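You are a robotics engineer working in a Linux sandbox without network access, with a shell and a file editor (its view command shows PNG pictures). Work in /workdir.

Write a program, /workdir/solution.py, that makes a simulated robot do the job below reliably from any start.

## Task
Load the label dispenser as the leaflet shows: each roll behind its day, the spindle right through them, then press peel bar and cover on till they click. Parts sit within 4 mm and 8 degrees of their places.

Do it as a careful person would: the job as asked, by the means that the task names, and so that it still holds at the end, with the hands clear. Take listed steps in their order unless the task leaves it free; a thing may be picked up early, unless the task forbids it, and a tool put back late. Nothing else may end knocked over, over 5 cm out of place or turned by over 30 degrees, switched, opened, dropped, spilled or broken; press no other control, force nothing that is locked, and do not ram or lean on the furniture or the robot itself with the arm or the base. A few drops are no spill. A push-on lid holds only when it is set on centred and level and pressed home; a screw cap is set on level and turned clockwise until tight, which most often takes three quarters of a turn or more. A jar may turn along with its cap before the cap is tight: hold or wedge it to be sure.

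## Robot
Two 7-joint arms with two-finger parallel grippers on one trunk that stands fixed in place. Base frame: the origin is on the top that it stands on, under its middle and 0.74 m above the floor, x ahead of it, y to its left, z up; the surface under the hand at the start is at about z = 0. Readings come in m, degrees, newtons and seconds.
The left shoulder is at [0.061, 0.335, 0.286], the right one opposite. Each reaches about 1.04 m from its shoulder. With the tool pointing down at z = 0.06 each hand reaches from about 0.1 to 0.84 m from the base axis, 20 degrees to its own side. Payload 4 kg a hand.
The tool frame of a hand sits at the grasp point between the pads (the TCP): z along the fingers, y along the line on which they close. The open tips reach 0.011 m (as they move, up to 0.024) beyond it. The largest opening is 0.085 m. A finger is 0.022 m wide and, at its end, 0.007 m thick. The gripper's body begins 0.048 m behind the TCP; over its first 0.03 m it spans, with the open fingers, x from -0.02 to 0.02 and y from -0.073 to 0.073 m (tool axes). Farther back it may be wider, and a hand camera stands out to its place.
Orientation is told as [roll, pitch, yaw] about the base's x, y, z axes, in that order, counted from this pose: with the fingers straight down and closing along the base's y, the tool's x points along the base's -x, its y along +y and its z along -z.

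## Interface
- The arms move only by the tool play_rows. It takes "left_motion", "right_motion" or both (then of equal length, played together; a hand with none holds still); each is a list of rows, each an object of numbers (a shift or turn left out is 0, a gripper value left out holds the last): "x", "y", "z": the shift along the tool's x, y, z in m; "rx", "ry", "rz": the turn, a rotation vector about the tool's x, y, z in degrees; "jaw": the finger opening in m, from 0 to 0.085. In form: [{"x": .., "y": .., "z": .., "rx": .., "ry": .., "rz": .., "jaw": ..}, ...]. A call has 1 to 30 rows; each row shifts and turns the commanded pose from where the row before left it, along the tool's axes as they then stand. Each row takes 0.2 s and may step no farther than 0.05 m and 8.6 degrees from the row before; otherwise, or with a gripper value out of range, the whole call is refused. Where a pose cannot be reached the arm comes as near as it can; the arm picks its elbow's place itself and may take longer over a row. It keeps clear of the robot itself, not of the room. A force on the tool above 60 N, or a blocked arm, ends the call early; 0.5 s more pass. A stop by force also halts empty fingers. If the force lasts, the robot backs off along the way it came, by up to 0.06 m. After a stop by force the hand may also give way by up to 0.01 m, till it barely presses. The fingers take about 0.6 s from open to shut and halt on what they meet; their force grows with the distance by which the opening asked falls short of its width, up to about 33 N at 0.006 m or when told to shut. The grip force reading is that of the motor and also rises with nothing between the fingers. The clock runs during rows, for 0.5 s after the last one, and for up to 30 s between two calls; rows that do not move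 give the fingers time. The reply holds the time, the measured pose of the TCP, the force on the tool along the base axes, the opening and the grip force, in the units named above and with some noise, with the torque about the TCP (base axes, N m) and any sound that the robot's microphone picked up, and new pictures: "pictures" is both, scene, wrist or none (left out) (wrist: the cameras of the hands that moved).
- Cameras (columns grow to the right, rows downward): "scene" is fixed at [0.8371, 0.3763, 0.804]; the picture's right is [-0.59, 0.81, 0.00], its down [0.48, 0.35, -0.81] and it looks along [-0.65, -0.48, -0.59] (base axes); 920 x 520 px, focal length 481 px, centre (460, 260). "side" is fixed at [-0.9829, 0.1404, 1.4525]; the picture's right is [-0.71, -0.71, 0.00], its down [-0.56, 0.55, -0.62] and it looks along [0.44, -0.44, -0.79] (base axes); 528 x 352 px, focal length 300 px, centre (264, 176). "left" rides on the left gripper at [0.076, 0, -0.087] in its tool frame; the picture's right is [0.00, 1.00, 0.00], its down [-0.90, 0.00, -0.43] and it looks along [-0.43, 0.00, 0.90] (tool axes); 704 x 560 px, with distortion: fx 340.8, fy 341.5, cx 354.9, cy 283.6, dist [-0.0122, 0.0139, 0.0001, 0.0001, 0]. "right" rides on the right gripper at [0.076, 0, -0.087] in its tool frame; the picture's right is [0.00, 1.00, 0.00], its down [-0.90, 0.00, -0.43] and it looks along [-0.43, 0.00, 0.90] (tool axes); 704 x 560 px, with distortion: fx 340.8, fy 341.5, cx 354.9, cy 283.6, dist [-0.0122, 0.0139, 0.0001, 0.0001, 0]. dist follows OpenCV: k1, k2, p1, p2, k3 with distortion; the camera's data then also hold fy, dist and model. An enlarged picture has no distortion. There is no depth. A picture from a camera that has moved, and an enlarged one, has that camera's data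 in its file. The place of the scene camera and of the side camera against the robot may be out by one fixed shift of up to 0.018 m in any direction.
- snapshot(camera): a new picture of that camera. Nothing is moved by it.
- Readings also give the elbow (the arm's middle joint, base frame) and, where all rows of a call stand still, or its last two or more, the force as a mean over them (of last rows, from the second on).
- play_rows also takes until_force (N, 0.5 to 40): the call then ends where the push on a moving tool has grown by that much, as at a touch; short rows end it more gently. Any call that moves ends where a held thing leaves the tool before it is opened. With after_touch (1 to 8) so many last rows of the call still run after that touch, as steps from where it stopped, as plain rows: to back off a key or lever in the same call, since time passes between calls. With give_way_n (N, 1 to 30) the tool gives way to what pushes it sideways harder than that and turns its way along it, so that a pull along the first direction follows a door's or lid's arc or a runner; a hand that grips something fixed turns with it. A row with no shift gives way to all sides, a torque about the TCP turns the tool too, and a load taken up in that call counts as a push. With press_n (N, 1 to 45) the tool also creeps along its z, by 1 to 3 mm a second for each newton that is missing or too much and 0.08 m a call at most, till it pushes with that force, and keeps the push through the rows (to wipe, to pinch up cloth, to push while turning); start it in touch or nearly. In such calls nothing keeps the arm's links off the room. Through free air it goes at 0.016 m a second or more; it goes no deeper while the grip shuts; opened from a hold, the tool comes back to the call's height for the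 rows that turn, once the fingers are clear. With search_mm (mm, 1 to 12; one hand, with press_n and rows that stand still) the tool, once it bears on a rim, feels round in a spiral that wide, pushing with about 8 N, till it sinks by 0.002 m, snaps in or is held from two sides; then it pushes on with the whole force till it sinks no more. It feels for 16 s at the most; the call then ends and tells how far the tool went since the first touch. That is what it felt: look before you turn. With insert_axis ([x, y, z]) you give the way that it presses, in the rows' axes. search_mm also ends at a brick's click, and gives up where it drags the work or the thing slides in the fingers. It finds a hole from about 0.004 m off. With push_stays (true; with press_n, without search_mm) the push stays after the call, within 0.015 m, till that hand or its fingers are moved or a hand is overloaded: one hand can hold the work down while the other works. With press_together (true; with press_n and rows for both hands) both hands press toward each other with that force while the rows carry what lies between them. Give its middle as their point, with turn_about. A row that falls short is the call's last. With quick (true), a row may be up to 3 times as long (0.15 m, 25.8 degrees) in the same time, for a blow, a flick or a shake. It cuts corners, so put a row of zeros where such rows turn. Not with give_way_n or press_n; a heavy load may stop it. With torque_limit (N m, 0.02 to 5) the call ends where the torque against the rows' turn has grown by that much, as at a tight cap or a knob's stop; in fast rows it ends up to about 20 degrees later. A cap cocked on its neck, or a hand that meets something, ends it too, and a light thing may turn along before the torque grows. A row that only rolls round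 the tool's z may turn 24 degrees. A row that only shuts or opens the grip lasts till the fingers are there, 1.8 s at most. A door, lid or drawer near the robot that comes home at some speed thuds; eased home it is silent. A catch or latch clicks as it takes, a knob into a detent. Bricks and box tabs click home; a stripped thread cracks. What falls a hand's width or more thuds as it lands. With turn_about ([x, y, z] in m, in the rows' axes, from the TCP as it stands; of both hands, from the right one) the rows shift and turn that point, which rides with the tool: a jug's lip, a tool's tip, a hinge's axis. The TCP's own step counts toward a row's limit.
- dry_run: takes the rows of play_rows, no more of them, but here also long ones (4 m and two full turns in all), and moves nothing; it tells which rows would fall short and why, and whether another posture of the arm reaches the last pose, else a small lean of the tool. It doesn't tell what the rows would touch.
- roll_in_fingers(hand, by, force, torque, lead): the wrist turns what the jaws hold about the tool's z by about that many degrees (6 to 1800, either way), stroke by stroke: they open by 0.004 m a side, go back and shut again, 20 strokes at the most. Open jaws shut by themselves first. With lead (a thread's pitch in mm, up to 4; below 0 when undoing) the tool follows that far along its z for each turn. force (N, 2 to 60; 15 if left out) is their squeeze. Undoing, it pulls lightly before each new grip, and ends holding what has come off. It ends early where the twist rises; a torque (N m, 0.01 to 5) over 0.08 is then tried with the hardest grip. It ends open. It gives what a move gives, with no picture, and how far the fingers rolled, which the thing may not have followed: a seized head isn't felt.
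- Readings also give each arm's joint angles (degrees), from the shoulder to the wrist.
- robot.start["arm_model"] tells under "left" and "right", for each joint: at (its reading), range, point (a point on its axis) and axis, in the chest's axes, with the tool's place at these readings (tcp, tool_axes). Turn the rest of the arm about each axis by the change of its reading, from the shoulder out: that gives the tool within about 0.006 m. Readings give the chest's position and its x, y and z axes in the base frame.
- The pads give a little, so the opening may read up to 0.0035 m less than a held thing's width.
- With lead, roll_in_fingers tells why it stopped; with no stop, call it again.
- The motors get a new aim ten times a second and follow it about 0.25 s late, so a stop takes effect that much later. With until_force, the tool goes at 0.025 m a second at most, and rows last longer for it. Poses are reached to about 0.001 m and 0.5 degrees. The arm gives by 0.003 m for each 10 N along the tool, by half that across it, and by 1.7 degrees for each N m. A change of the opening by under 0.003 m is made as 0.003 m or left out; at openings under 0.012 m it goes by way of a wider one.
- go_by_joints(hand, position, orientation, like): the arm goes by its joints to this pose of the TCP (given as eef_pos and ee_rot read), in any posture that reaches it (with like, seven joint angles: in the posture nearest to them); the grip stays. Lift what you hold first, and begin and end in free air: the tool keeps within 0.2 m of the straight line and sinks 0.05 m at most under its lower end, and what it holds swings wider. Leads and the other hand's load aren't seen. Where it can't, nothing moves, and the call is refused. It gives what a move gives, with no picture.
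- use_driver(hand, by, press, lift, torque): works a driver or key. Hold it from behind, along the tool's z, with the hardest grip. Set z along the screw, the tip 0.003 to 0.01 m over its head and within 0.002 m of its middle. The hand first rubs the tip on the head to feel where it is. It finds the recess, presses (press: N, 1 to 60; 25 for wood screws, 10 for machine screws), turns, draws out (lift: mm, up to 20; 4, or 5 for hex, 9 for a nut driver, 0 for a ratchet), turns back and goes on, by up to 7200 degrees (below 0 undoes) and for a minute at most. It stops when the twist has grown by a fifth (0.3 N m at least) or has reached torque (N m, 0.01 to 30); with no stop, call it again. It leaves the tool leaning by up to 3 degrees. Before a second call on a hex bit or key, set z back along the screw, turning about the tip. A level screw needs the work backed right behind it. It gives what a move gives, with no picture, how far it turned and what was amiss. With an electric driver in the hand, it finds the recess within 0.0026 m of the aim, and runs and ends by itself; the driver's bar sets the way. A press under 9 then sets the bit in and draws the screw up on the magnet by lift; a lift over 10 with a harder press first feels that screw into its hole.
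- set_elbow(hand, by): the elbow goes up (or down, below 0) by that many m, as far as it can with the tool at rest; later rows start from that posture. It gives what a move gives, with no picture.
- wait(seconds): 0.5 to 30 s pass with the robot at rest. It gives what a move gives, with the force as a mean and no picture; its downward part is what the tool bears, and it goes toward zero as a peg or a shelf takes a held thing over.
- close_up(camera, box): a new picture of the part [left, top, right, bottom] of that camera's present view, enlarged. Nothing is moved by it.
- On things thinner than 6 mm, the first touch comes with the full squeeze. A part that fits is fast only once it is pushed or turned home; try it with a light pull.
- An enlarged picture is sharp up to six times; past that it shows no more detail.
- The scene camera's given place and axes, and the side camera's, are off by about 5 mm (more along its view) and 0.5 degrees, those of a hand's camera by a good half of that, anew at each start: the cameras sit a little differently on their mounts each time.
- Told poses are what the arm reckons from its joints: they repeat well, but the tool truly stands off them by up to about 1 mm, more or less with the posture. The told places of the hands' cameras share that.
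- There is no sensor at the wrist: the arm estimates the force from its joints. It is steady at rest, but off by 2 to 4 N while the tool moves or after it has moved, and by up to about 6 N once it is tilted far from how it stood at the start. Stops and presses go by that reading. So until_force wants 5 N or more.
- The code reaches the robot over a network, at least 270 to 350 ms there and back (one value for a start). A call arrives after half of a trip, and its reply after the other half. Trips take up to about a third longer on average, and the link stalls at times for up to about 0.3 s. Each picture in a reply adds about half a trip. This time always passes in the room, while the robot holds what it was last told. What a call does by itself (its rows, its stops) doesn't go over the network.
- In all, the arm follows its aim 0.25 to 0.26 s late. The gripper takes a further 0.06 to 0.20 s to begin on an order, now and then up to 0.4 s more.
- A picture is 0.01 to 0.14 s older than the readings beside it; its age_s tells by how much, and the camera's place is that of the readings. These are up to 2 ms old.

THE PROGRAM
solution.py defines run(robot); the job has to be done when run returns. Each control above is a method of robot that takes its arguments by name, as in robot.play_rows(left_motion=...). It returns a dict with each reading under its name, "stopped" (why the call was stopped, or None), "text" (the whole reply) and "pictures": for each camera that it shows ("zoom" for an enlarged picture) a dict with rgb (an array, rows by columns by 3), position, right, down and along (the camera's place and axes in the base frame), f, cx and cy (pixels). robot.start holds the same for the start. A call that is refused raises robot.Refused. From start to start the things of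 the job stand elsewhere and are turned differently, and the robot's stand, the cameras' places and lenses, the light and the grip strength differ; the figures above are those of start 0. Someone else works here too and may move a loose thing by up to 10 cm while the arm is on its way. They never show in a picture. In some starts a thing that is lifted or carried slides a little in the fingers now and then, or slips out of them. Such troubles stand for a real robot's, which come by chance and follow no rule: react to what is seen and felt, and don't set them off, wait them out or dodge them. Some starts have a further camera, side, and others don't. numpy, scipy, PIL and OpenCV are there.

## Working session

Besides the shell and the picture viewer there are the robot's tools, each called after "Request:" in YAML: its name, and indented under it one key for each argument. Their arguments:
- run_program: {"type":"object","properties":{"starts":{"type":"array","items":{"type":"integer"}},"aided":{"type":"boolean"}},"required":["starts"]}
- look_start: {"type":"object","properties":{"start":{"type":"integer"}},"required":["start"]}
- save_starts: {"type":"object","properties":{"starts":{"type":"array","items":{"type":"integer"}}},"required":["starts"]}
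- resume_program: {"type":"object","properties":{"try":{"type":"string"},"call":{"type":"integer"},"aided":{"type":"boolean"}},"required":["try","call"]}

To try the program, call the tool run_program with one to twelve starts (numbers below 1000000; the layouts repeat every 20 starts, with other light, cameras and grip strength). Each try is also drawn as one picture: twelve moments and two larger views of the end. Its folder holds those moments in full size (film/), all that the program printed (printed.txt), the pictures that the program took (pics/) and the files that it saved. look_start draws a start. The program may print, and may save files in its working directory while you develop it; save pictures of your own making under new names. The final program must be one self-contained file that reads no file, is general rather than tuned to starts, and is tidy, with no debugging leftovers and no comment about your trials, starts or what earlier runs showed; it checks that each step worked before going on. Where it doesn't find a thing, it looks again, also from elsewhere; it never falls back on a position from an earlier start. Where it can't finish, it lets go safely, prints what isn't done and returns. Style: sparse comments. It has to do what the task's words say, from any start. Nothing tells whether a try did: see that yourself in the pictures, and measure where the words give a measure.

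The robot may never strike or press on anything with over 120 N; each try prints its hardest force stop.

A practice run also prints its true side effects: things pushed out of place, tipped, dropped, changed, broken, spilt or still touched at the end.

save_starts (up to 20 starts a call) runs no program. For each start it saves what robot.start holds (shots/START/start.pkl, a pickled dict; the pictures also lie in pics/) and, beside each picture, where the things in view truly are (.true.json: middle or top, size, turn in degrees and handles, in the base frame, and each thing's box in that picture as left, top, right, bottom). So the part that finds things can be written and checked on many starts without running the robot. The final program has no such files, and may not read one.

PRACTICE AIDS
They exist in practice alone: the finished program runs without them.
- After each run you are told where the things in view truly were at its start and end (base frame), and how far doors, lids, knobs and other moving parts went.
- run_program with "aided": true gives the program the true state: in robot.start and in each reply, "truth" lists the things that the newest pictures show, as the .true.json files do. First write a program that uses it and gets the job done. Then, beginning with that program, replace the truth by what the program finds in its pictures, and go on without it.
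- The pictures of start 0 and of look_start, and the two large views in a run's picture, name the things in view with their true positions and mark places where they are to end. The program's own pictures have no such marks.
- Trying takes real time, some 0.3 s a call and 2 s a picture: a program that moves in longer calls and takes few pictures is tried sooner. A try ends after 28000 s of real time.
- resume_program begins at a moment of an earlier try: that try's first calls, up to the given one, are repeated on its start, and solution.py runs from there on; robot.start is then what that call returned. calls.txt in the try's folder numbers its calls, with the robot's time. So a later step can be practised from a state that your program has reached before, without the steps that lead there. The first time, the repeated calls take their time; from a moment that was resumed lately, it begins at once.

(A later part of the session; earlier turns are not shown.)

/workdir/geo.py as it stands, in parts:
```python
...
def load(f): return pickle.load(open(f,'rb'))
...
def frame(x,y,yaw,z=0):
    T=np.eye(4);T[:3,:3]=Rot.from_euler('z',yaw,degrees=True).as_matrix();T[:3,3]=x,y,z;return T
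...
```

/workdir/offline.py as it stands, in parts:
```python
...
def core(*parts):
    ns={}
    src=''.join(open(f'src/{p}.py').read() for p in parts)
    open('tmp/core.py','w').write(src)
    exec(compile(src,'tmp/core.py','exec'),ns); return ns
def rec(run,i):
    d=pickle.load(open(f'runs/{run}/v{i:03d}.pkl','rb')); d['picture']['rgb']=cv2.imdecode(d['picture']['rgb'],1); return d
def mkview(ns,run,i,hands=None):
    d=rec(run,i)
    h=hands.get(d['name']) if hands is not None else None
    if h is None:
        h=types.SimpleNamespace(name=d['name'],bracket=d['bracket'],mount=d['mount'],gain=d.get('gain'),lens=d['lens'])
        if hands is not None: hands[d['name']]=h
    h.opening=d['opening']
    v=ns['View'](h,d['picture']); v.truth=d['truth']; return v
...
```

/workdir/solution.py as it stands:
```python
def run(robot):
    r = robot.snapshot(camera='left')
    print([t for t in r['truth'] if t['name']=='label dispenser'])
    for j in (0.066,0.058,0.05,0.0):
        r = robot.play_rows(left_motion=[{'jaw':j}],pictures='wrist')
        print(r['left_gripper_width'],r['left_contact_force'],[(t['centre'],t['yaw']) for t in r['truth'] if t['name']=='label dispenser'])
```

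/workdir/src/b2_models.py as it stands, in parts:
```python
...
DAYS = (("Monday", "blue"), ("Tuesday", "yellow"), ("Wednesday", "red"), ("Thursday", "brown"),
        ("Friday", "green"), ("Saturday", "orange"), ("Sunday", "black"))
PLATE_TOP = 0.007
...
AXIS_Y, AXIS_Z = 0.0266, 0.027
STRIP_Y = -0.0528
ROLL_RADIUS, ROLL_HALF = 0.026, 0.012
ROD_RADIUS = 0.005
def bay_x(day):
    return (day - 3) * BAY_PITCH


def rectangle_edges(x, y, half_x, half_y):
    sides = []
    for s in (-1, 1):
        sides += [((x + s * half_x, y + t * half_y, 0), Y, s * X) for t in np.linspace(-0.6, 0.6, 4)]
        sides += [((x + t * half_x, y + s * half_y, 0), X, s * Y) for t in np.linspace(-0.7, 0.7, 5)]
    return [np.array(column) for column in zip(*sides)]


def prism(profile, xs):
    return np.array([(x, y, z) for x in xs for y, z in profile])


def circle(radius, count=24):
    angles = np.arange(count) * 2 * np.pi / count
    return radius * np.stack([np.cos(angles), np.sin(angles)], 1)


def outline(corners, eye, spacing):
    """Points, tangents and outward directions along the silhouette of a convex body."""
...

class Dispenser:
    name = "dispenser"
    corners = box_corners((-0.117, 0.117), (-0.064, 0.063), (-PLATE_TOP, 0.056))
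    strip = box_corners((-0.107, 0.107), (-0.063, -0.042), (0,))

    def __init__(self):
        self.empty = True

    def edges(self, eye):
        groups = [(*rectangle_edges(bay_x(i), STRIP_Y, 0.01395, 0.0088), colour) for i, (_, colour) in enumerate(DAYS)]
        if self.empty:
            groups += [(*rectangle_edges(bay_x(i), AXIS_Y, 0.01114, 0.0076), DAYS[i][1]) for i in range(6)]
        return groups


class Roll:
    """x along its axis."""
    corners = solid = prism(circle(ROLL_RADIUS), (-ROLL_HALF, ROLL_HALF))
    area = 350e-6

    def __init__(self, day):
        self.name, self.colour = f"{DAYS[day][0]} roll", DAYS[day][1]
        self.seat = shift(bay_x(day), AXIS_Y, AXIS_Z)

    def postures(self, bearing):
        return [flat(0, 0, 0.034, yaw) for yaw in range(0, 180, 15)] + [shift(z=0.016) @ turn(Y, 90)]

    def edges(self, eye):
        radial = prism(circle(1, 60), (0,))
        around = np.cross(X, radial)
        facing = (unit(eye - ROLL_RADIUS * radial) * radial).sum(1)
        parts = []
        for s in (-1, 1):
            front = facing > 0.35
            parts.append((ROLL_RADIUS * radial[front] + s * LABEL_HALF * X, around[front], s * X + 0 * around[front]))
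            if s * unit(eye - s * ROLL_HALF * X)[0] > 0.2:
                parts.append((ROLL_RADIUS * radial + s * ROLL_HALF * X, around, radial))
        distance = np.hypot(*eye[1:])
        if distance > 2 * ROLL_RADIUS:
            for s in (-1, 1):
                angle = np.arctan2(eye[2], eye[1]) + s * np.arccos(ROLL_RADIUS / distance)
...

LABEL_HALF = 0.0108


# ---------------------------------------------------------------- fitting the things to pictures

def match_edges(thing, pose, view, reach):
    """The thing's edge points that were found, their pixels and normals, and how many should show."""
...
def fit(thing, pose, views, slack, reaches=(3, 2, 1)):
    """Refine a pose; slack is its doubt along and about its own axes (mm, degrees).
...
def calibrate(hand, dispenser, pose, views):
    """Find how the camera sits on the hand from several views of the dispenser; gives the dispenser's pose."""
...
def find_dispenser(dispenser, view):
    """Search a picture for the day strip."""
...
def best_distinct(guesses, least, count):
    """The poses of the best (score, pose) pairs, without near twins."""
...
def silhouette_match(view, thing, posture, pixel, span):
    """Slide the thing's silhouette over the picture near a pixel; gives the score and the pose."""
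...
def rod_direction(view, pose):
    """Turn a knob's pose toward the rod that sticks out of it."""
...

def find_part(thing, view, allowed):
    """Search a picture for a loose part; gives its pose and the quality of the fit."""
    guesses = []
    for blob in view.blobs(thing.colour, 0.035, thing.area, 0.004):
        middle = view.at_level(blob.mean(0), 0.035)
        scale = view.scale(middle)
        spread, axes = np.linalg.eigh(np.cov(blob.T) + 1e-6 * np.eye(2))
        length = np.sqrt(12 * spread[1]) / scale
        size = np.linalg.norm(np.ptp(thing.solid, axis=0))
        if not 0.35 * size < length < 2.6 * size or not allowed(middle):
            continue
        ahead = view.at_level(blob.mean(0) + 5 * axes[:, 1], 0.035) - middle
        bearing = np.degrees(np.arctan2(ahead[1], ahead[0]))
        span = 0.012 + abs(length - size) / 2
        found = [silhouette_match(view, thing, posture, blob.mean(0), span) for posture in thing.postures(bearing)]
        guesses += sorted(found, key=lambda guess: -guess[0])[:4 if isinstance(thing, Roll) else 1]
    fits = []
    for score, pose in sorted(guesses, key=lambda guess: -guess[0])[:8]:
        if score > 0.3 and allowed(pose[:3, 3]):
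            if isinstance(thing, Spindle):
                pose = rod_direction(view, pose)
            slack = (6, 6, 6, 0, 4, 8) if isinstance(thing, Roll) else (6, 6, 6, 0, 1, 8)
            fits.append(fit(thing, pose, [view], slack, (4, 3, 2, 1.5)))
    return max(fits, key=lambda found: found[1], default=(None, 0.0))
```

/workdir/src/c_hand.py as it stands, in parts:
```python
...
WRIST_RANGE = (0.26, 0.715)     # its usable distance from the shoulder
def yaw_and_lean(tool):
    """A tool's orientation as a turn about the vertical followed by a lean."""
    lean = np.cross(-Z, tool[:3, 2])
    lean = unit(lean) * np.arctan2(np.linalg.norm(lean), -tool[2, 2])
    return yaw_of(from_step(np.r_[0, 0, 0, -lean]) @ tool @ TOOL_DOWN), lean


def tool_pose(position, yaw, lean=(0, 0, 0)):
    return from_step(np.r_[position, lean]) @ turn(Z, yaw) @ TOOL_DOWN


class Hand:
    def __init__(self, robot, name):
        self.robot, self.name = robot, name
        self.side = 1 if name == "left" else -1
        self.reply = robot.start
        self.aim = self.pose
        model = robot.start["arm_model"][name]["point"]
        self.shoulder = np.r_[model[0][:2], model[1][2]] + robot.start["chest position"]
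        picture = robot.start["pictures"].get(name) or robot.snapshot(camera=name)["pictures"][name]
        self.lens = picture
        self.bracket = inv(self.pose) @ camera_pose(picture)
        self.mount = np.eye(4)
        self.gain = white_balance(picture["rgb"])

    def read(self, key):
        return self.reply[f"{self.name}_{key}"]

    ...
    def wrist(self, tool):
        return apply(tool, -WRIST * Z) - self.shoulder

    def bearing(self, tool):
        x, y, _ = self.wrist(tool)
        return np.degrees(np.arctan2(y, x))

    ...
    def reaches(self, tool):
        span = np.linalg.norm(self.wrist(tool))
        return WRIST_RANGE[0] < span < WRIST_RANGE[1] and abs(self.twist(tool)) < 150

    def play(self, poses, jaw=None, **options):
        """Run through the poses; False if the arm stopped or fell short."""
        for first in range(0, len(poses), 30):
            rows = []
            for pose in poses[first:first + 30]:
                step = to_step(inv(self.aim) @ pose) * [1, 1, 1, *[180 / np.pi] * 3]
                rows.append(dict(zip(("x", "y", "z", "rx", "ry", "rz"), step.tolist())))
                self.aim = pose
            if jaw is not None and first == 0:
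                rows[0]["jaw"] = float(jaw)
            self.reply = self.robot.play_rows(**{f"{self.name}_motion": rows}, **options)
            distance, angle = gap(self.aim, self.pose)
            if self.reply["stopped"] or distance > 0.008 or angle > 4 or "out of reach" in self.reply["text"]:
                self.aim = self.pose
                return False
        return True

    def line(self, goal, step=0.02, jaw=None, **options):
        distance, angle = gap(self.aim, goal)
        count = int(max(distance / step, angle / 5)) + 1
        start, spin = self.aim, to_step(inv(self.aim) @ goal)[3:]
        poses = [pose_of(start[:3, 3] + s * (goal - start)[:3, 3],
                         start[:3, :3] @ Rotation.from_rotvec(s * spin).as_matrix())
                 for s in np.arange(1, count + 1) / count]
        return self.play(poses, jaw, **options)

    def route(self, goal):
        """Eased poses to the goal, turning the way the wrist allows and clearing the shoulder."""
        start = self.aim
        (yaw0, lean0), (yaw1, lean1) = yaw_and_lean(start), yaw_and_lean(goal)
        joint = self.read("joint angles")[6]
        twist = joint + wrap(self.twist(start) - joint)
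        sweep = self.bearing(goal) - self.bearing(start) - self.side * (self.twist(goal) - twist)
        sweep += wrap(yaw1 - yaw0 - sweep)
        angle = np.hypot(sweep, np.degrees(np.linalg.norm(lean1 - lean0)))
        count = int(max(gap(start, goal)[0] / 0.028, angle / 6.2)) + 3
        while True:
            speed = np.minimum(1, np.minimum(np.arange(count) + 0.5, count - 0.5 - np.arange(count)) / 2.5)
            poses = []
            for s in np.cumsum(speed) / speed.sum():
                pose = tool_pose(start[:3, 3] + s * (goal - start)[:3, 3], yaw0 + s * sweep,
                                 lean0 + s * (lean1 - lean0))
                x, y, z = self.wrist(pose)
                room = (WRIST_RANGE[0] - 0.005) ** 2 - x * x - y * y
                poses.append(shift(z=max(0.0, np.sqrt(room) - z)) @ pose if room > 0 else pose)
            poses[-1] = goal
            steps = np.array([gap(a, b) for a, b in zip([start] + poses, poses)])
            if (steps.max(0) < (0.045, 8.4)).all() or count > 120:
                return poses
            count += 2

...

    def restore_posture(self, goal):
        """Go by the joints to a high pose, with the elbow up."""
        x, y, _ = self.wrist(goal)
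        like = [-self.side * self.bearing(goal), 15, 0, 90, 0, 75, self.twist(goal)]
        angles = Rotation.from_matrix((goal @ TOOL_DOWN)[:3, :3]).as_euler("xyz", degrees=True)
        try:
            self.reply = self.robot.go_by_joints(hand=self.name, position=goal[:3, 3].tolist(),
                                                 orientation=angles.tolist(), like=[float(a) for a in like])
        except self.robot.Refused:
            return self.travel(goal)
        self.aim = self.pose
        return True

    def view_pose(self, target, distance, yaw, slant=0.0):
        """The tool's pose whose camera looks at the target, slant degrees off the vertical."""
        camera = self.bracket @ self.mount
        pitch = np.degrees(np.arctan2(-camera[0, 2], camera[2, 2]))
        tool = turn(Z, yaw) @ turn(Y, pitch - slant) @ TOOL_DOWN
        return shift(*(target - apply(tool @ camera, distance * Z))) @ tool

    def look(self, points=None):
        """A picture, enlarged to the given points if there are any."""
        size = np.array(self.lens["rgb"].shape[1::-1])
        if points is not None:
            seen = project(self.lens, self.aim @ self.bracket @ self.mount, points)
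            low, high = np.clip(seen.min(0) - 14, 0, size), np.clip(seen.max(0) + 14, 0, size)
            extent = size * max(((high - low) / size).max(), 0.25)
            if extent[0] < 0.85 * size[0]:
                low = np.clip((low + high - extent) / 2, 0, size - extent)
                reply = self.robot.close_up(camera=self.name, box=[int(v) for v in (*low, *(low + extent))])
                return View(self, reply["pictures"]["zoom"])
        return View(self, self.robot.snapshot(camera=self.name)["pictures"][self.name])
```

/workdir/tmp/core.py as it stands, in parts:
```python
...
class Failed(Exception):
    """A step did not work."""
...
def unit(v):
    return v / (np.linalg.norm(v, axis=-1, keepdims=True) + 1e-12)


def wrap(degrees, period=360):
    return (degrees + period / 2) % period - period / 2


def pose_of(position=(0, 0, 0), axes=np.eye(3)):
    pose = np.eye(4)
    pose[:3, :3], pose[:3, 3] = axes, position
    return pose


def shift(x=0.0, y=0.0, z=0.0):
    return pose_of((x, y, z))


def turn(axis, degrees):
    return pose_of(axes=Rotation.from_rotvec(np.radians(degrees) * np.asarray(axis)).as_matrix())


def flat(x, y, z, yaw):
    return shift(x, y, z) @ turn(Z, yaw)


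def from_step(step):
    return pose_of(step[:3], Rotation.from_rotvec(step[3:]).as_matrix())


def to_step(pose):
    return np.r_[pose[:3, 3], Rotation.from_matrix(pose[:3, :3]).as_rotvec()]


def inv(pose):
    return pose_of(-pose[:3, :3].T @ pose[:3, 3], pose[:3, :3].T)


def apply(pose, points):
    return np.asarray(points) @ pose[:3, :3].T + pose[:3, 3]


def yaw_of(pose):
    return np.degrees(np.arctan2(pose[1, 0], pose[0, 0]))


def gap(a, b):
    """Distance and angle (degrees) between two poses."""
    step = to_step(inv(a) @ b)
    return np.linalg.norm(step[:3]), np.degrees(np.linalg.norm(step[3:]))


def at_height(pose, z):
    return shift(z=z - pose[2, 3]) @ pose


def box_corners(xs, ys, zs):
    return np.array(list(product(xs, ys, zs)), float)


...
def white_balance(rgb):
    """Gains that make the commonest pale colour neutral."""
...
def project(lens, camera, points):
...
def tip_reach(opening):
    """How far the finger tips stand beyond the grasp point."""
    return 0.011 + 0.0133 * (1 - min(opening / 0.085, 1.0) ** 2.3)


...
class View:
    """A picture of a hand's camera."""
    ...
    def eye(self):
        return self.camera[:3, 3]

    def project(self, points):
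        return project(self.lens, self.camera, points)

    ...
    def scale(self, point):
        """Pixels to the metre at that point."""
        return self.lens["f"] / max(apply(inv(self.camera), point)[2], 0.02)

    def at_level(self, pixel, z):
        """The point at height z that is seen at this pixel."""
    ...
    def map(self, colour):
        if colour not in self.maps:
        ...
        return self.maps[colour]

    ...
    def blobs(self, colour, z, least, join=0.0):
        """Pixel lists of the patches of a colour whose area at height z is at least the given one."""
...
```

```bash
cd /workdir && python3 - <<'E'
s=open('src/c_hand.py').read()
a=s.index('    def play(self, poses'); b=s.index('    def route(self')
s=s[:a]+'''    def play(self, poses, jaw=None, **options):
        """Run through the poses; False if a guarded move met something."""
        for first in range(0, len(poses), 30):
            rows = []
            for pose in poses[first:first + 30]:
                step = to_step(inv(self.aim) @ pose) * [1, 1, 1, *[180 / np.pi] * 3]
                rows.append(dict(zip(("x", "y", "z", "rx", "ry", "rz"), step.tolist())))
                self.aim = pose
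            if jaw is not None and first == 0:
                rows[0]["jaw"] = float(jaw)
            self.reply = self.robot.play_rows(**{f"{self.name}_motion": rows}, **options)
            stopped = self.reply["stopped"] or ""
            distance, angle = gap(self.aim, self.pose)
            short = "out of reach" in self.reply["text"] or (not options and (distance > 0.012 or angle > 5))
            if stopped or short or "press_n" in options:
                self.aim = self.pose
            if "left the tool" in stopped:
                raise Failed("it slipped out of the fingers")
            if short or (stopped and not options):
                raise Failed(f"the {self.name} arm did not get there")
            if stopped:
                return False
        return True

    def line(self, goal, step=0.02, jaw=None, **options):
        distance, angle = gap(self.aim, goal)
        count = int(max(distance / step, angle / 5)) + 1
        start, spin = self.aim, to_step(inv(self.aim) @ goal)[3:]
        poses = [pose_of(start[:3, 3] + s * (goal - start)[:3, 3],
                         start[:3, :3] @ Rotation.from_rotvec(s * spin).as_matrix())
                 for s in np.arange(1, count + 1) / count]
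        return self.play(poses, jaw, **options)

    def feel(self, goal, force=7, step=0.005):
        """Go toward the goal until something is met twice running; gives the distance left."""
        for _ in range(2):
            if self.line(goal, step, until_force=force) or gap(self.aim, goal)[0] < 0.004:
                break
        return gap(self.aim, goal)[0]

    def rise(self, height, step=0.015):
        if self.aim[2, 3] < height - 0.002:
            self.line(at_height(self.aim, height), step)

'''+s[b:]
a=s.index('    def route(self'); b=s.index('    def restore_posture')
s=s[:a]+'''    def clear_of_shoulder(self, tool):
        x, y, z = self.wrist(tool)
        room = (WRIST_RANGE[0] - 0.002) ** 2 - x * x - y * y
        return shift(z=max(0.0, np.sqrt(room) - z)) @ tool if room > 0 else tool

    def route(self, goal, pace):
        """Eased poses to the goal, turning the way the wrist allows."""
        start = self.aim
        (yaw0, lean0), (yaw1, lean1) = yaw_and_lean(start), yaw_and_lean(goal)
        joint = self.read("joint angles")[6]
        twist = joint + wrap(self.twist(start) - joint)
        sweep = self.bearing(goal) - self.bearing(start) - self.side * (self.twist(goal) - twist)
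        sweep += wrap(yaw1 - yaw0 - sweep)
        angle = np.hypot(sweep, np.degrees(np.linalg.norm(lean1 - lean0)))
        count = int(max(gap(start, goal)[0] / 0.028, angle / 6.2) / pace) + 3
        while True:
            speed = np.minimum(1, np.minimum(np.arange(count) + 0.5, count - 0.5 - np.arange(count)) / 2.5)
            poses = [self.clear_of_shoulder(tool_pose(start[:3, 3] + s * (goal - start)[:3, 3], yaw0 + s * sweep,
                                                      lean0 + s * (lean1 - lean0)))
                     for s in np.cumsum(speed) / speed.sum()]
            steps = np.array([gap(a, b) for a, b in zip([start] + poses, poses)])
            if (steps.max(0) < (0.045, 8.4)).all() or count > 150:
                return poses
            count += 2

    def travel(self, goal, jaw=None, pace=1.0):
        self.play(self.route(goal, pace), jaw)

    def set_jaw(self, opening):
        self.play([self.aim], jaw=opening)
        return self.opening

    def park(self):
        if gap(self.aim, self.home)[0] > 0.02:
            self.rise(0.16, 0.03)
            self.travel(self.home, jaw=0.085)

'''+s[b:]
a=s.index('    def restore_posture'); b=s.index('    def view_pose')
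s=s[:a]+'''    def restore_posture(self):
        """Go home by the joints, with the elbow up."""
        self.rise(0.3, 0.03)
        like = [-self.side * self.bearing(self.home), 15, 0, 90, 0, 75, self.twist(self.home)]
        try:
            self.reply = self.robot.go_by_joints(hand=self.name, position=self.home[:3, 3].tolist(),
                                                 orientation=[0, 0, self.side * 90], like=[float(a) for a in like])
            self.aim = self.pose
        except self.robot.Refused:
            self.travel(self.home)

'''+s[b:]
s=s.replace('''        self.aim = self.pose
        model =''','''        self.aim = self.pose
        self.home = tool_pose((0.38, self.side * 0.42, 0.32), self.side * 90)
        self.held = None
        model =''')
a=s.index('    def look(self')
s=s[:a]+'''    def look(self, points=None):
        """A picture, enlarged to the given points if there are any."""
        size = np.array(self.lens["rgb"].shape[1::-1])
        if points is not None:
            seen = project(self.lens, self.aim @ self.bracket @ self.mount, points)
            low, high = np.clip(seen.min(0) - 14, 0, size), np.clip(seen.max(0) + 14, 0, size)
            extent = size * max(((high - low) / size).max(), 0.25)
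            if extent[0] < 0.85 * size[0]:
                low = np.clip((low + high - extent) / 2, 0, size - extent)
                reply = self.robot.close_up(camera=self.name, box=[int(v) for v in (*low, *(low + extent))])
                return View(self, reply["pictures"]["zoom"])
        return View(self, self.robot.snapshot(camera=self.name)["pictures"][self.name])

    def look_at(self, target, distance, slant, points=None, yaw=90):
        pose = self.view_pose(np.asarray(target), distance, self.side * yaw, slant)
        self.rise(min(0.13, pose[2, 3]))
        self.travel(pose, jaw=None if self.held else 0.085)
        return self.look(points)
'''
open('src/c_hand.py','w').write(s)
s=open('src/b2_models.py').read()
s=s.replace('ROLL_RADIUS, ROLL_HALF = 0.026, 0.012','ROLL_RADIUS, ROLL_HALF, LABEL_HALF = 0.0262, 0.012, 0.0108').replace('\n\nLABEL_HALF = 0.0108\n','')
open('src/b2_models.py','w').write(s)
E
cat > e3.py <<'E'
# measure handle / bar / knob dims with multi-view fits
from offline import *
ns=core('a_base','b_view','b2_models'); globals().update(ns)
np.set_printoptions(linewidth=200,precision=2,suppress=True)
for s in (1,2,7,13,16):
    run=f'006_start{s}'; hands={}
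    for nm,i in (('left',0),('right',8)):
        d=rec(run,i+1); hands[nm]=types.SimpleNamespace(name=nm,bracket=d['bracket'],mount=np.eye(4),gain=white_balance(cv2.imread(f'runs/{run}/pics/000_{nm}.png')[:,:,::-1]),lens=d['lens'])
    V={i:mkview(ns,run,i,hands) for i in range(9,16)}
    T=V[15].truth; D=Dispenser(); t=T['label dispenser']
    p=calibrate(hands['right'],D,flat(*t['centre'][:2],0.007,t['yaw']),[V[k] for k in (11,12,13)])
    views=[V[14],V[15],V[9]]
    for cls,n,f,x0 in ((Cover,'dispenser cover',lambda d:np.concatenate([box_corners((-x,x),(-y,y),(-d[2],z)) for x,y,z in ((d[0],d[1]-.0015,d[2]-.0015),(d[0]-.0015,d[1],d[2]-.0015),(d[0]-.0015,d[1]-.0015,d[2]))]),(.024,.008,.006)),
                       (PeelBar,'peel bar',lambda d:prism(np.array([(-d[1],-d[2]),(-d[1],d[2]),(-d[3],.007),(d[3],.007),(d[1],d[2]),(d[1],-d[2]),(d[3],-.007),(-d[3],-.007)]),(-d[0],d[0])),(.112,.006,.0035,.003))):
        th=cls(); t=T[n]; pose=flat(*t['centre'][:2],0.037 if cls is Cover else 0.023,t['yaw']); d=np.array(x0)
        for it in range(4):
            th.solid=f(d); pose,q=fit(th,pose,views,(5,5,5,0,1,3),(3,2,1.5))
            M=[match_edges(th,pose,v,0.0015) for v in views]
            def err(x):
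                sol=f(d+x[6:]*1e-3); pp=pose@from_step(x[:6]*[1e-3,1e-3,1e-3,0,.002,.01]); out=[]
                for v,m in zip(views,M):
                    h=cv2.convexHull(v.project(apply(pp,sol)).astype(np.float32))
                    out+=[cv2.pointPolygonTest(h,tuple(map(float,a)),True)/v.scale(pp[:3,3])/2e-4 for a in m[1]]
                return np.r_[out,x*.3]
            x=least_squares(err,np.zeros(6+len(d)),loss='soft_l1',diff_step=None,x_scale=1,jac='3-point',method='trf',max_nfev=15) if 0 else None
            # finite differences with a coarse step
            x=np.zeros(6+len(d))
            for _ in range(4):
                e=err(x); J=np.array([(err(x+.1*np.eye(len(x))[k])-e)/.1 for k in range(len(x))]).T; w=1/np.sqrt(1+e**2)
                x-=np.linalg.lstsq(J*w[:,None],e*w,rcond=None)[0]
            d=d+x[6:]*1e-3; pose=pose@from_step(x[:6]*[1e-3,1e-3,1e-3,0,.002,.01])
        print(s,n,d*1e3,(pose[:3,3]-t['centre'])*1e3,pose[2,3]*1e3,round(wrap(yaw_of(pose)-t['yaw']),2),round(q,2))
E
python3 e3.py
```

```text
1 dispenser cover [24.63  7.79  6.53] [ 0.32  0.01 11.79] 36.7868356285794 -0.24 0.85
1 peel bar [112.33   6.02   1.33   4.04] [ 0.1  -0.09 -0.08] 22.921995936586594 0.09 0.9
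2 dispenser cover [24.45  7.56  7.42] [ 1.68 -0.91  9.4 ] 34.40399795903069 -0.05 0.69
2 peel bar [110.79   5.82   0.53   3.87] [ 1.02 -0.44  4.59] 27.587402679831936 0.05 0.88
7 dispenser cover [24.71  7.71  6.09] [-0.24  0.43 11.89] 36.88588289940947 0.71 0.75
7 peel bar [112.25   6.42   1.07   4.78] [-1.06  0.13 -0.01] 22.98928243714461 0.78 0.72
13 dispenser cover [24.61  7.74  6.64] [ 1.11  0.5  11.38] 36.3833718620375 -0.62 0.69
13 peel bar [111.32   5.89   0.52   3.61] [ 0.88 -0.44  3.14] 26.138546824503244 -0.04 0.8
16 dispenser cover [24.53  7.49  7.84] [-0.13  0.5  12.67] 37.67395071371723 -0.06 0.85
16 peel bar [110.77   5.91   0.52   4.16] [-0.3  -0.08  4.12] 27.123729937247823 -0.15 0.98
```

```bash
cd /workdir && python3 - <<'E'
s=open('src/b2_models.py').read()
a=s.index('class Dispenser:'); b=s.index('# ---------------------------------------------------------------- fitting')
s=s[:a]+'''class Dispenser:
    name = "dispenser"
    corners = box_corners((-0.12, 0.12), (-0.064, 0.063), (-PLATE_TOP, 0.04))
    grip = shift(0, 0.0275, 0.025) @ TOOL_DOWN
    width = 0.06

    def __init__(self):
        self.pose = None
        self.empty = True

    def edges(self, eye):
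        groups = [(*rectangle_edges(bay_x(i), STRIP_Y, 0.01395, 0.0088), colour) for i, (_, colour) in enumerate(DAYS)]
        if self.empty:
            groups += [(*rectangle_edges(bay_x(i), AXIS_Y, 0.01114, 0.0076), DAYS[i][1]) for i in range(6)]
        return groups


class Part:
    """A loose part. It lies along its x axis and is gripped across it, the finger tips `depth` past that axis."""
    colour = "red"
    pose = None
    done = False
    leans = (0,)
    pitches = (0, 10, -10, 20, -20, 30, -30)
    reversible = True

    def postures(self, bearing):
        return [flat(0, 0, self.height, bearing + yaw) for yaw in self.doubt]

    def edges(self, eye):
        return [(*outline(self.solid, eye, 0.005), self.colour)]


class Roll(Part):
    corners = solid = prism(circle(ROLL_RADIUS), (-ROLL_HALF, ROLL_HALF))
    area, width, depth = 200e-6, 0.052, 0.008
    leans = (0, 4, -4, 8, -8, 12, -12, 16, -16)
    slack = (6, 6, 6, 0, 4, 8)

    def __init__(self, day):
        self.name, self.colour = f"{DAYS[day][0]} roll", DAYS[day][1]
        self.seat = shift(bay_x(day), AXIS_Y, AXIS_Z)

    def postures(self, bearing):
        return [flat(0, 0, 0.034, yaw) for yaw in range(0, 180, 15)] + [shift(z=0.016) @ turn(Y, 90)]

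    def edges(self, eye):
        radial = prism(circle(1, 60), (0,))
        around = np.cross(X, radial)
        facing = (unit(eye - ROLL_RADIUS * radial) * radial).sum(1)
        parts = []
        for s in (-1, 1):
            front = facing > 0.35
            parts.append((ROLL_RADIUS * radial[front] + s * LABEL_HALF * X, around[front], s * X + 0 * around[front]))
            if s * unit(eye - s * ROLL_HALF * X)[0] > 0.2:
                parts.append((ROLL_RADIUS * radial + s * ROLL_HALF * X, around, radial))
        distance = np.hypot(*eye[1:])
        if distance > 2 * ROLL_RADIUS:
            for s in (-1, 1):
                angle = np.arctan2(eye[2], eye[1]) + s * np.arccos(ROLL_RADIUS / distance)
                normal = np.tile((0, np.cos(angle), np.sin(angle)), (7, 1))
                parts.append((ROLL_RADIUS * normal + np.linspace(-0.008, 0.008, 7)[:, None] * X, X + 0 * normal, normal))
        return [(*(np.concatenate(column) for column in zip(*parts)), self.colour)]


class PeelBar(Part):
    name, area, height, doubt = "peel bar", 900e-6, 0.023, (-1, 0, 1)
    width, depth = 0.012, 0.003
    corners = solid = prism(np.array([(-6, -1.2), (-6, 1.2), (-4, 7), (4, 7), (6, 1.2), (6, -1.2), (4, -7), (-4, -7)]) * MM,
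                            (-0.112, 0.112))
    seat = shift(0, -0.0302, 0.014)
    slack = (6, 6, 6, 0, 1, 8)


class Cover(Part):
    """Its frame is in the middle of the handle."""
    name, area, height, doubt = "cover", 350e-6, 0.0365, (-30, -15, 0, 15, 30)
    width, depth = 0.0155, 0.004
    solid = np.concatenate([box_corners((-x, x), (-y, y), (-0.0065, z)) for x, y, z in
                            ((0.0246, 0.0062, 0.005), (0.0231, 0.0077, 0.005), (0.0231, 0.0062, 0.0065))])
    corners = box_corners((-0.1205, 0.1205), (-0.0315, 0.0315), (-0.0285, 0.0065))
    seat = shift(0, AXIS_Y, 0.066)
    slack = (6, 6, 6, 0, 1, 8)


class Spindle(Part):
    """Its frame is in the middle of the knob, x toward the tip."""
    name, area, height, doubt = "spindle", 250e-6, 0.021, range(0, 180, 30)
    width, depth = 0.0195, 0.007
    leans = (0, 5, -5, 10, -10, 15, -15)
    reversible = False
    tip = 0.241
    solid = prism(circle(0.0098, 16), (-0.013, 0.013))
    corners = box_corners((-0.013, tip), (-0.01, 0.01), (-0.01, 0.01))
    seat = flat(0.13, AXIS_Y, AXIS_Z, 180)
    slack = (6, 6, 6, 0, 1, 8)

    def edges(self, eye):
        points, tangents, outward = outline(self.solid, eye, 0.005)
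        free = (points[:, 0] < 0.012) | (abs(outward[:, 0]) < 0.7) | (eye[0] < 0)
        line = np.arange(0.03, self.tip - 0.012, 0.008)[:, None] * X
        return [(points[free], tangents[free], outward[free], self.colour), (line, X + 0 * line, Y + 0 * line, "steel")]


'''+s[b:]
a=s.index('def find_part(')
s=s[:a]+'''def spot_part(thing, view):
    """Poses at which a picture may show the part, the likeliest first."""
    guesses = []
    for blob in view.blobs(thing.colour, 0.035, thing.area, 0.004):
        middle = view.at_level(blob.mean(0), 0.035)
        spread, axes = np.linalg.eigh(np.cov(blob.T) + 1e-6 * np.eye(2))
        length = np.sqrt(12 * spread[1]) / view.scale(middle)
        size = np.linalg.norm(np.ptp(thing.solid, axis=0))
        if 0.3 * size < length < 2.6 * size and on_worktop(middle):
            ahead = view.at_level(blob.mean(0) + 5 * axes[:, 1], 0.035) - middle
            bearing = np.degrees(np.arctan2(ahead[1], ahead[0]))
            span = 0.012 + abs(length - size) / 2
            found = [silhouette_match(view, thing, posture, blob.mean(0), span) for posture in thing.postures(bearing)]
            guesses += sorted(found, key=lambda guess: -guess[0])[:4 if isinstance(thing, Roll) else 1]
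    fits = []
    for pose in best_distinct(guesses, 0.2, 8):
        if isinstance(thing, Spindle):
            pose = rod_direction(view, pose)
        fits.append(fit(thing, pose, [view], thing.slack, (4, 3, 2, 1.5)))
    return sorted(fits, key=lambda found: -found[1])


def on_worktop(point):
    return 0.08 < point[0] < 0.6 and abs(point[1]) < 0.8
'''
open('src/b2_models.py','w').write(s)
E
cat > src/d_job.py <<'E'


# ---------------------------------------------------------------- the job

CARRY = 0.07        # a carried part's lowest point
LOOKOUTS = [(x, y) for x in (0.3, 0.2, 0.42) for y in (0.3, -0.3, 0.0, 0.15, -0.15, 0.45, -0.45, 0.6, -0.6)]


def levelled(pose):
    """The same place and x axis, with y horizontal."""
    y = unit(np.cross(Z, pose[:3, 0])) if abs(pose[2, 0]) < 0.999 else pose[:3, 1]
    return pose_of(pose[:3, 3], np.stack([pose[:3, 0], y, np.cross(pose[:3, 0], y)], 1))


def offset(pose, place):
    """Shift (m) of a part in the axes of its place, and the angle between their x axes."""
    local = inv(place) @ pose
    return local[:3, 3], np.degrees(np.arccos(min(abs(local[0, 0]), 1)))


class Job:
    def __init__(self, robot):
        self.robot = robot
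        self.hands = self.left, self.right = Hand(robot, "left"), Hand(robot, "right")
        self.dispenser = Dispenser()
        self.rolls = [Roll(day) for day in range(7)]
        self.spindle, self.bar, self.cover = Spindle(), PeelBar(), Cover()
        self.parts = [*self.rolls, self.spindle, self.bar, self.cover]
        self.clutter = np.zeros((0, 2))
        self.calibrated = set()

    def use(self, hand):
        """Take the other hand out of the way."""
        for other in self.hands:
            if other is not hand and not other.held:
                other.park()
        return hand

    def hand_for(self, point, preferred):
        return self.use(preferred if preferred.side * point[1] > -0.17 else self.hands[preferred is self.left])

    # ---- finding

    def survey(self):
        """Look over both sides for the dispenser and for what stands round it."""
        views = [self.use(hand).look_at((0.3, hand.side * 0.22, 0), 0.4, 0) for hand in (self.right, self.left)]
        pose, quality = max((find_dispenser(self.dispenser, view) for view in views), key=lambda found: found[1])
        if quality > 0.35:
            self.dispenser.pose = at_height(pose, PLATE_TOP)
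        self.clutter = np.array([view.at_level(pixel, 0.008)[:2] for view in views
                                 for blob in view.blobs("wood", 0.008, 30e-4)
                                 for pixel in cv2.convexHull(blob.astype(np.float32))[:, 0]]).reshape(-1, 2)
        return views

    def see_dispenser(self, hand):
        """Measure the dispenser's pose as this hand reckons it."""
        dispenser = self.dispenser
        near = dispenser.pose[:2, 3] if dispenser.pose is not None else (0.3, 0)
        for spot in [None, near, *sorted(LOOKOUTS, key=lambda spot: np.hypot(*np.subtract(spot, near)))[:8]]:
            pose = dispenser.pose
            if spot is not None:
                pose, quality = find_dispenser(dispenser, self.use(hand).look_at((*spot, 0), 0.38, 0))
            if pose is None:
                continue
            pose = at_height(pose, PLATE_TOP)
            target = apply(pose, (0, -0.02, 0))
            view = self.use(hand).look_at(target, 0.27, 5, apply(pose, dispenser.corners * (1, 1, 0)))
            pose, quality = fit(dispenser, pose, [view], (6, 6, 0.7 if hand in self.calibrated else 4, 0, 0, 2), (7, 4, 2, 1))
            if quality > 0.5:
                dispenser.pose = pose
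                return pose
        raise Failed("the dispenser is not to be seen")

    def calibrate(self, hand):
        pose = self.see_dispenser(hand)
        points = apply(pose, box_corners((-0.11, 0.11), (-0.065, 0.04), (0,)))
        views = [hand.look_at(pose[:3, 3], 0.29, slant, points, yaw) for yaw, slant in ((20, 0), (190, 10), (110, 20))]
        pose = calibrate(hand, self.dispenser, pose, views)
        if pose is None:
            raise Failed("the dispenser does not show well")
        self.dispenser.pose = pose
        self.calibrated.add(hand)

    def inspect(self, part, guess):
        """Measure a part from two sides near where it is thought to be."""
        middle = apply(guess, part.corners.mean(0))
        hand = self.hand_for(middle, self.left if part in self.rolls else self.right)
        region = np.concatenate([apply(guess, part.corners) + d for d in box_corners((-0.02, 0.02), (-0.02, 0.02), (0,))])
        distance = 0.24 if part in self.rolls else 0.28
        first = hand.look_at(middle, distance, 28, region)
        found = [fit(part, guess, [first], part.slack, (4, 3, 2, 1.5))]
        if found[0][1] < 0.8:
            found += spot_part(part, first)
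        pose, quality = max(found, key=lambda found: found[1])
        if quality < 0.4:
            return None
        second = hand.look_at(apply(pose, part.corners.mean(0)), distance, 0, apply(pose, part.corners))
        pose, quality = fit(part, pose, [first, second], (6, 6, 8, 0, 5, 5), (6, 4, 2, 1.5))
        return (hand, levelled(pose)) if quality > 0.55 else None

    def find(self, part):
        """Gives the hand that is to take the part, and the part's pose."""
        found = self.inspect(part, part.pose) if part.pose is not None else None
        near = part.pose[:2, 3] if part.pose is not None else (0.3, 0.3 if part in self.rolls else -0.3)
        spots = [near, *sorted(LOOKOUTS, key=lambda spot: np.hypot(*np.subtract(spot, near)))]
        while not found and spots:
            spot = np.r_[spots.pop(0), 0.02]
            hand = self.hand_for(spot, self.left if part in self.rolls else self.right)
            view = hand.look_at(spot, 0.36, 15, spot + box_corners((-0.15, 0.15), (-0.17, 0.17), (0,)))
            for other in self.parts:
                if other is not part and other.pose is None and (other in self.rolls) == (part in self.rolls):
                    other.pose = next((pose for pose, quality in spot_part(other, view) if quality > 0.5), None)
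            for pose in best_distinct([(quality, pose) for pose, quality in spot_part(part, view)], 0.3, 2):
                found = found or self.inspect(part, pose)
        if not found:
            raise Failed("it is not to be seen")
        part.pose = found[1]
        return found

    # ---- the dispenser's place

    def working_pose(self):
        """Between the boards, with the Sunday end toward the right hand."""
        def merit(pose):
            room = np.linalg.norm(self.clutter - pose[:2, 3], axis=1).min(initial=0.17)
            return room - 0.1 * gap(pose, self.dispenser.pose)[0]
        return max((flat(0.255, y, PLATE_TOP, -90) for y in np.arange(-0.15, 0.22, 0.005)), key=merit)

    def stand_dispenser(self):
        dispenser = self.dispenser
        start, goal = self.see_dispenser(self.left), self.working_pose()
        distance, angle = gap(start, goal)
        if distance < 0.015 and angle < 3:
            return
        sweep = wrap(yaw_of(goal) - yaw_of(start))
        count = int(abs(sweep) / 4) + 1
        turning = [shift(z=0.015) @ goal @ turn(Z, sweep * (k / count - 1)) for k in range(count + 1)]

        def strain(option):
            hand, grip = option
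            tools = [pose @ grip for pose in [start, *turning]]
            cramped = max(WRIST_RANGE[0] - np.linalg.norm(hand.wrist(tool)) for tool in tools)
            return max(abs(hand.twist(tool)) for tool in tools) + 1e4 * max(cramped, 0) + 20 * (hand is self.right)

        hand, grip = min(product(self.hands, (dispenser.grip, dispenser.grip @ turn(Z, 180))), key=strain)
        self.use(hand).travel(shift(z=0.07) @ start @ grip, jaw=0.08)
        for height in (0.03, 0.0):
            if hand.feel(shift(z=height) @ start @ grip) > 0.003:
                raise Failed("the fingers met something")
            if fit(dispenser, start, [hand.look()], (2, 2, 1, 0, 0, 1))[1] < 0.3:
                raise Failed("it has been moved")
        hand.held, hand.origin = dispenser, hand.aim
        if abs(hand.set_jaw(0) - dispenser.width) > 0.005:
            raise Failed("the grip missed")
        hand.line(shift(z=0.015) @ hand.aim, 0.004)
        hand.line(turning[0] @ grip, 0.008)
        hand.origin, dispenser.pose = None, goal
        hand.play([pose @ grip for pose in turning])
        hand.line(goal @ grip, 0.003)
        self.release(hand, 0.08)
        if gap(self.see_dispenser(hand), goal)[0] > 0.015:
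            raise Failed("it did not end where it should")

    # ---- taking and letting go

    def grips(self, part, lean=None):
        """Ways to hold a part: the tool's pose in the part's frame."""
        above = tip_reach(part.width) - part.depth
        return [turn(X, lean) @ turn(Y, pitch) @ turn(Z, flip) @ shift(z=above) @ TOOL_DOWN
                for pitch, lean, flip in product(part.pitches, part.leans, (0, 180))]

    def choose_grip(self, hand, part, pose):
        seat = self.dispenser.pose @ part.seat
        if part.reversible and (inv(seat) @ pose)[0, 0] < 0:
            pose = pose @ turn(Z, 180)

        def cost(grip):
            tool, placed = pose @ grip, seat @ grip
            lean = np.degrees(np.linalg.norm(yaw_and_lean(tool)[1]))
            return 1000 * (not hand.reaches(tool)) + lean + 2 * abs(np.degrees(np.arcsin(grip[0, 2]))) \
                + 0.02 * (abs(hand.twist(tool)) + abs(hand.twist(placed))) + 5 * (placed[1, 0] * hand.side > 0)

        grip = min(self.grips(part), key=cost)
        if cost(grip) > 1000:
            raise Failed("it lies out of reach")
        return pose, grip

    def pick(self, part):
        hand, pose = self.find(part)
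        pose, grip = self.choose_grip(hand, part, pose)
        hand.travel(pose @ grip @ shift(z=-0.075), jaw=part.width + 0.016)
        for height in (0.04, 0.0):
            if hand.feel(pose @ grip @ shift(z=-height), step=0.008) > 0.003:
                raise Failed("the fingers met something")
            view = hand.look(apply(pose, part.corners))
            seen, quality = fit(part, pose, [view], (2, 2, 1, 0, 0.5, 1.5), (3, 2, 1))
            if quality < 0.4 or gap(seen, pose)[0] > 0.005:
                raise Failed("it has been moved")
            pose = seen
        hand.held, hand.origin = part, hand.aim
        if abs(hand.set_jaw(0) - part.width) > 0.004:
            raise Failed("the grip missed")
        hand.holds = inv(hand.pose) @ pose
        hand.holds[1, 3] = 0
        lowest = apply(pose, part.corners)[:, 2].min()
        hand.line(shift(z=0.012) @ hand.aim, 0.004)
        hand.line(shift(z=CARRY - 0.012 - lowest) @ hand.aim, 0.012)
        return hand

    def release(self, hand, opening, height=0.075):
        hand.held = None
        hand.set_jaw(min(opening, 0.085))
        hand.line(shift(z=0.012) @ hand.aim, 0.006)
        hand.line(shift(z=height - 0.012) @ hand.aim, 0.02)

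    def let_go_safely(self):
        for hand in self.hands:
            thing = hand.held
            if thing and hand.opening > 0.004:
                if hand.origin is not None and gap(hand.aim, hand.origin)[0] > 0.02:
                    hand.rise(hand.origin[2, 3] + 0.065)
                    hand.travel(at_height(hand.origin, hand.aim[2, 3]))
                hand.feel(at_height(hand.aim, 0.02) if hand.origin is None else hand.origin)
                self.release(hand, thing.width + 0.012)
            elif thing:
                thing.pose = pose_of((*hand.aim[:2, 3], thing.pose[2, 3]), thing.pose[:3, :3])
                hand.held = None
            hand.rise(0.14)

    # ---- the steps

    def load_roll(self, roll):
        hand = self.pick(roll)
        seat = self.dispenser.pose @ roll.seat
        hand.travel(shift(z=0.064) @ self.upright_over(seat, hand.holds))
        view = hand.look()
        held, quality = fit(roll, view.tool @ hand.holds, [view], (4, 1, 4, 0, 5, 2), (5, 3, 2, 1))
        if quality < 0.5:
            raise Failed("it has shifted in the fingers")
        hand.holds = inv(view.tool) @ held
        pose, quality = fit(self.dispenser, self.dispenser.pose, [view], (2, 2, 0.3, 0, 0, 0.2))
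        if quality < 0.25:
            raise Failed("the dispenser has been moved")
        seat = pose @ roll.seat
        goal = self.upright_over(seat, hand.holds)
        hand.line(shift(z=0.03) @ goal, 0.012)
        if hand.feel(shift(z=-0.002) @ goal, 6, 0.004) > 0.007:
            raise Failed("it does not go down into its bay")
        roll.pose = seat
        self.dispenser.empty = False
        self.release(hand, roll.width + 0.01)
        roll.pose, quality = fit(roll, seat, [hand.look(apply(seat, 1.5 * roll.corners))], (3, 3, 3, 0, 3, 3))
        away, angle = offset(roll.pose, seat)
        if quality < 0.4 or np.linalg.norm(away) > 0.004 or angle > 6:
            raise Failed("it does not sit in its bay")

    @staticmethod
    def upright_over(seat, holds):
        """The tool's pose that brings a round part to its seat with the jaws level."""
        closing = inv(holds)[:3, 1]
        return seat @ turn(X, -np.degrees(np.arctan(closing[2] / closing[1]))) @ inv(holds)

    def attempt(self, what, step, *arguments):
        for _ in range(4):
            try:
                return step(*arguments)
            except Failed as trouble:
                print(f"{what}: {trouble}")
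                self.let_go_safely()
        raise Failed(what)

    def prepare(self):
        for hand in self.hands:
            hand.restore_posture()
        self.survey()
        for hand in (self.right, self.left):
            self.attempt("camera check", self.calibrate, hand)
        self.attempt("dispenser", self.stand_dispenser)

    def work(self):
        self.prepare()
        for roll in self.rolls:
            self.attempt(roll.name, self.load_roll, roll)
            roll.done = True
E
cat > src/e_run.py <<'E'


def run(robot):
    job = Job(robot)
    try:
        job.work()
    except Failed:
        print("Not done:", ", ".join(part.name for part in job.parts if not part.done))
    for hand in job.hands:
        hand.park()
E
cat > src/dev.py <<'E'


# ======== development only
import pickle as _pk, time as _tm, traceback as _tb, builtins as _bi, sys as _sys
_log = open("log.txt", "a")
def log(*a):
    _bi.print(*a, file=_log); _log.flush()
def print(*a):
    _bi.print(*a); log("PRINT", *a)
def fmt(p):
    return "%s yaw %.2f tilt %.2f" % (np.round(p[:3, 3] * 1000, 1), yaw_of(p), np.degrees(np.arcsin(np.clip(p[2, 0], -1, 1))))
class Spy:
    def __init__(self, robot):
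        self.r = robot; self.start = robot.start; self.Refused = robot.Refused; self.n = 0; self.truth = {t['name']: t for t in robot.start.get('truth') or []}
    def __getattr__(self, name):
        f = getattr(self.r, name)
        def call(**kw):
            self.n += 1
            try:
                r = f(**kw)
            except self.Refused as e:
                log("   #%d %s REFUSED %s" % (self.n, name, e)); self.n -= 1; raise
            for t in r.get('truth') or []: self.truth[t['name']] = t
            h = kw.get('hand') or ('left' if 'left_motion' in kw else 'right' if 'right_motion' in kw else None)
            if h and h + '_eef_pos' in r:
                extra = [l for l in r['text'].split('\n') if not l.startswith(('t:', 'left_', 'right_', 'chest', 'left joints', 'right joints', 'truth'))]
                extra = ' | '.join(extra).replace('; the commanded pose is now the measured one', '').replace('the force on the tool changed by as much as was asked', 'TOUCH')
                log("   #%d t=%.0f %s %s %s %s F%s w%.1f j%s %s" % (self.n, r['t'], h[0], np.round(np.array(r[h + '_eef_pos']) * 1000, 1), r[h + '_ee_rot'], {k: v for k, v in kw.items() if 'motion' not in k and k not in ('hand', 'like', 'position', 'orientation')} or '', r[h + '_contact_force'], r[h + '_gripper_width'] * 1000, [int(j) for j in r[h + '_joint angles']][1::5], extra))
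            return r
        return call
_view_init = View.__init__
_count = [0]
_job = [None]
def _state():
    j = _job[0]
    if j is None: return None
    return dict(model=j.robot.start.get('arm_model'), chest=j.robot.start.get('chest position'), hands={h.name: {k: (getattr(v, 'name', None) if k == 'held' else v) for k, v in vars(h).items() if k in ('mount', 'gain', 'bracket', 'held', 'holds', 'origin', 'aim', 'shoulder')} for h in j.hands},
                things={t.name: {k: v for k, v in vars(t).items() if k in ('pose', 'done', 'empty')} for t in [j.dispenser, *j.parts]}, clutter=j.clutter)
def _spy_init(self, hand, picture):
    _view_init(self, hand, picture)
    _count[0] += 1; self.index = _count[0]
    log("   view %d (call %d)" % (self.index, hand.robot.n))
    pic = dict(picture); pic['rgb'] = cv2.imencode('.png', picture['rgb'])[1]
    _pk.dump(dict(picture=pic, name=hand.name, opening=hand.opening, bracket=hand.bracket, mount=hand.mount, gain=hand.gain, truth=dict(hand.robot.truth), state=_state(), call=hand.robot.n, lens={k: v for k, v in hand.lens.items() if k != 'rgb'}), open("v%03d.pkl" % self.index, "wb"))
View.__init__ = _spy_init
_fit = fit
def fit(thing, pose, views, slack, *a):
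    p, q = _fit(thing, pose, views, slack, *a)
    who = _sys._getframe(1).f_code.co_name
    if who not in ('spot_part', 'find_dispenser', '<listcomp>', 'calibrate'):
        log("fit %s in %s v%s: %s q=%.2f moved %s" % (thing.name, who, [v.index for v in views], fmt(p), q, np.round(to_step(inv(pose) @ p) * [1e3, 1e3, 1e3, 57.3, 57.3, 57.3], 1)))
    return p, q
_job_init = Job.__init__
def _spy_job(self, robot):
    _job_init(self, robot); _job[0] = self
Job.__init__ = _spy_job
def restore(job, state):
    things = {t.name: t for t in [job.dispenser, *job.parts]}
    for n, d in state['things'].items():
        for k, v in d.items(): setattr(things[n], k, v)
    for h in job.hands:
        for k, v in state['hands'][h.name].items():
            if k != 'aim': setattr(h, k, things.get(v) if k == 'held' else v)
        job.calibrated.add(h)
    job.clutter = state['clutter']
_run = run
def run(robot):
    robot = Spy(robot)
    t0 = _tm.process_time()
    try:
        if 'STATE' in globals():
            robot.start.setdefault('arm_model', STATE['model'])
            job = Job(robot); restore(job, STATE)
            experiment(job, robot)
        else:
            _run(robot)
    except Exception:
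        log(_tb.format_exc()); raise
    finally:
        log('cpu %.0f s' % (_tm.process_time() - t0))
E
cat > mk.py <<'E'
import sys,pickle,base64
# mk.py [final] | [run view experiment.py]
src=''.join(open(f'src/{p}.py').read() for p in ('a_base','b_view','b2_models','c_hand','d_job','e_run'))
if len(sys.argv)>1 and sys.argv[1]=='final': pass
else:
    src+=open('src/dev.py').read()
    if len(sys.argv)>3:
        d=pickle.load(open(f'runs/{sys.argv[1]}/v{int(sys.argv[2]):03d}.pkl','rb'))
        print('state at call',d['call'])
        src+='\nimport base64\nSTATE=_pk.loads(base64.b64decode(%r))\n'%base64.b64encode(pickle.dumps(d['state']))+open(sys.argv[3]).read()
compile(src,'s','exec')
open('solution.py','w').write(src)
E
python3 mk.py
```

```text
(no output)
```

Request:
run_program:
  starts: [1]
  aided: true

```text
start 1: the program ran to its end; ended at 451 s after 244 calls; force stops 0; side effects: none; picture: runs/010_start1/film.png
truly, at the start (base frame, m): label dispenser middle [0.257, 0.014, 0.032], turned -151.0 degrees; monday label roll middle [0.257, 0.294, 0.034], turned 2.0 degrees; tuesday label roll middle [0.346, 0.213, 0.034], turned 2.0 degrees; wednesday label roll middle [0.34, 0.381, 0.034], turned 2.0 degrees; thursday label roll middle [0.259, 0.238, 0.034], turned 2.0 degrees; friday label roll middle [0.342, 0.325, 0.034], turned 2.0 degrees; saturday label roll middle [0.255, 0.35, 0.034], turned 2.0 degrees; sunday label roll middle [0.344, 0.269, 0.034], turned 2.0 degrees; roll spindle middle [0.316, -0.272, 0.021], turned 180.0 degrees; peel bar middle [0.35, -0.27, 0.023], turned -90.0 degrees; dispenser cover middle [0.417, -0.27, 0.025], turned -90.0 degrees; parts rest middle [0.375, -0.27, 0.01],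 turned -90.0 degrees; label dispenser leaflet middle [0.565, 0.117, 0.133], turned -79.0 degrees; roll board middle [0.3, 0.295, 0.007], turned -88.0 degrees
truly, at the end (base frame, m): label dispenser middle [0.254, 0.02, 0.032], turned -90.0 degrees; monday label roll middle [0.281, 0.109, 0.035], turned 0.0 degrees; tuesday label roll middle [0.281, 0.08, 0.035], turned -180.0 degrees; wednesday label roll middle [0.281, 0.05, 0.035], turned 0.0 degrees; thursday label roll middle [0.281, 0.021, 0.036], turned 0.0 degrees; friday label roll middle [0.281, -0.01, 0.035], turned 0.0 degrees; saturday label roll middle [0.259, 0.351, 0.034], turned 2.0 degrees; sunday label roll middle [0.345, 0.269, 0.034], turned 2.0 degrees; roll spindle middle [0.316, -0.272, 0.021], turned 180.0 degrees; peel bar middle [0.35, -0.27, 0.023], turned -90.0 degrees; dispenser cover middle [0.417, -0.27, 0.025], turned -90.0 degrees; roll board middle [0.303, 0.295, 0.007], turned -88.0 degrees; parts rest middle [0.375, -0.27, 0.01], turned -90.0 degrees; green t-shirt middle [0.392, -0.677, 0.044], its own corners (two of the hem, then the upper outer ends) [[0.297, -0.687, 0.005], [0.402, -0.658, 0.002], [0.312, -0.807, 0.012], [0.322, -0.617, 0.001]], the middle of its top edge [0.503, -0.71, 0.005], 12% lying open; label dispenser leaflet middle [0.565, 0.117, 0.133], turned -79.0 degrees
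Saturday roll: it does not go down into its bay
Saturday roll: the left arm did not get there
Saturday roll: the left arm did not get there
Saturday roll: the left arm did not get there
Not done: Saturday roll, Sunday roll, spindle, peel bar, cover
```

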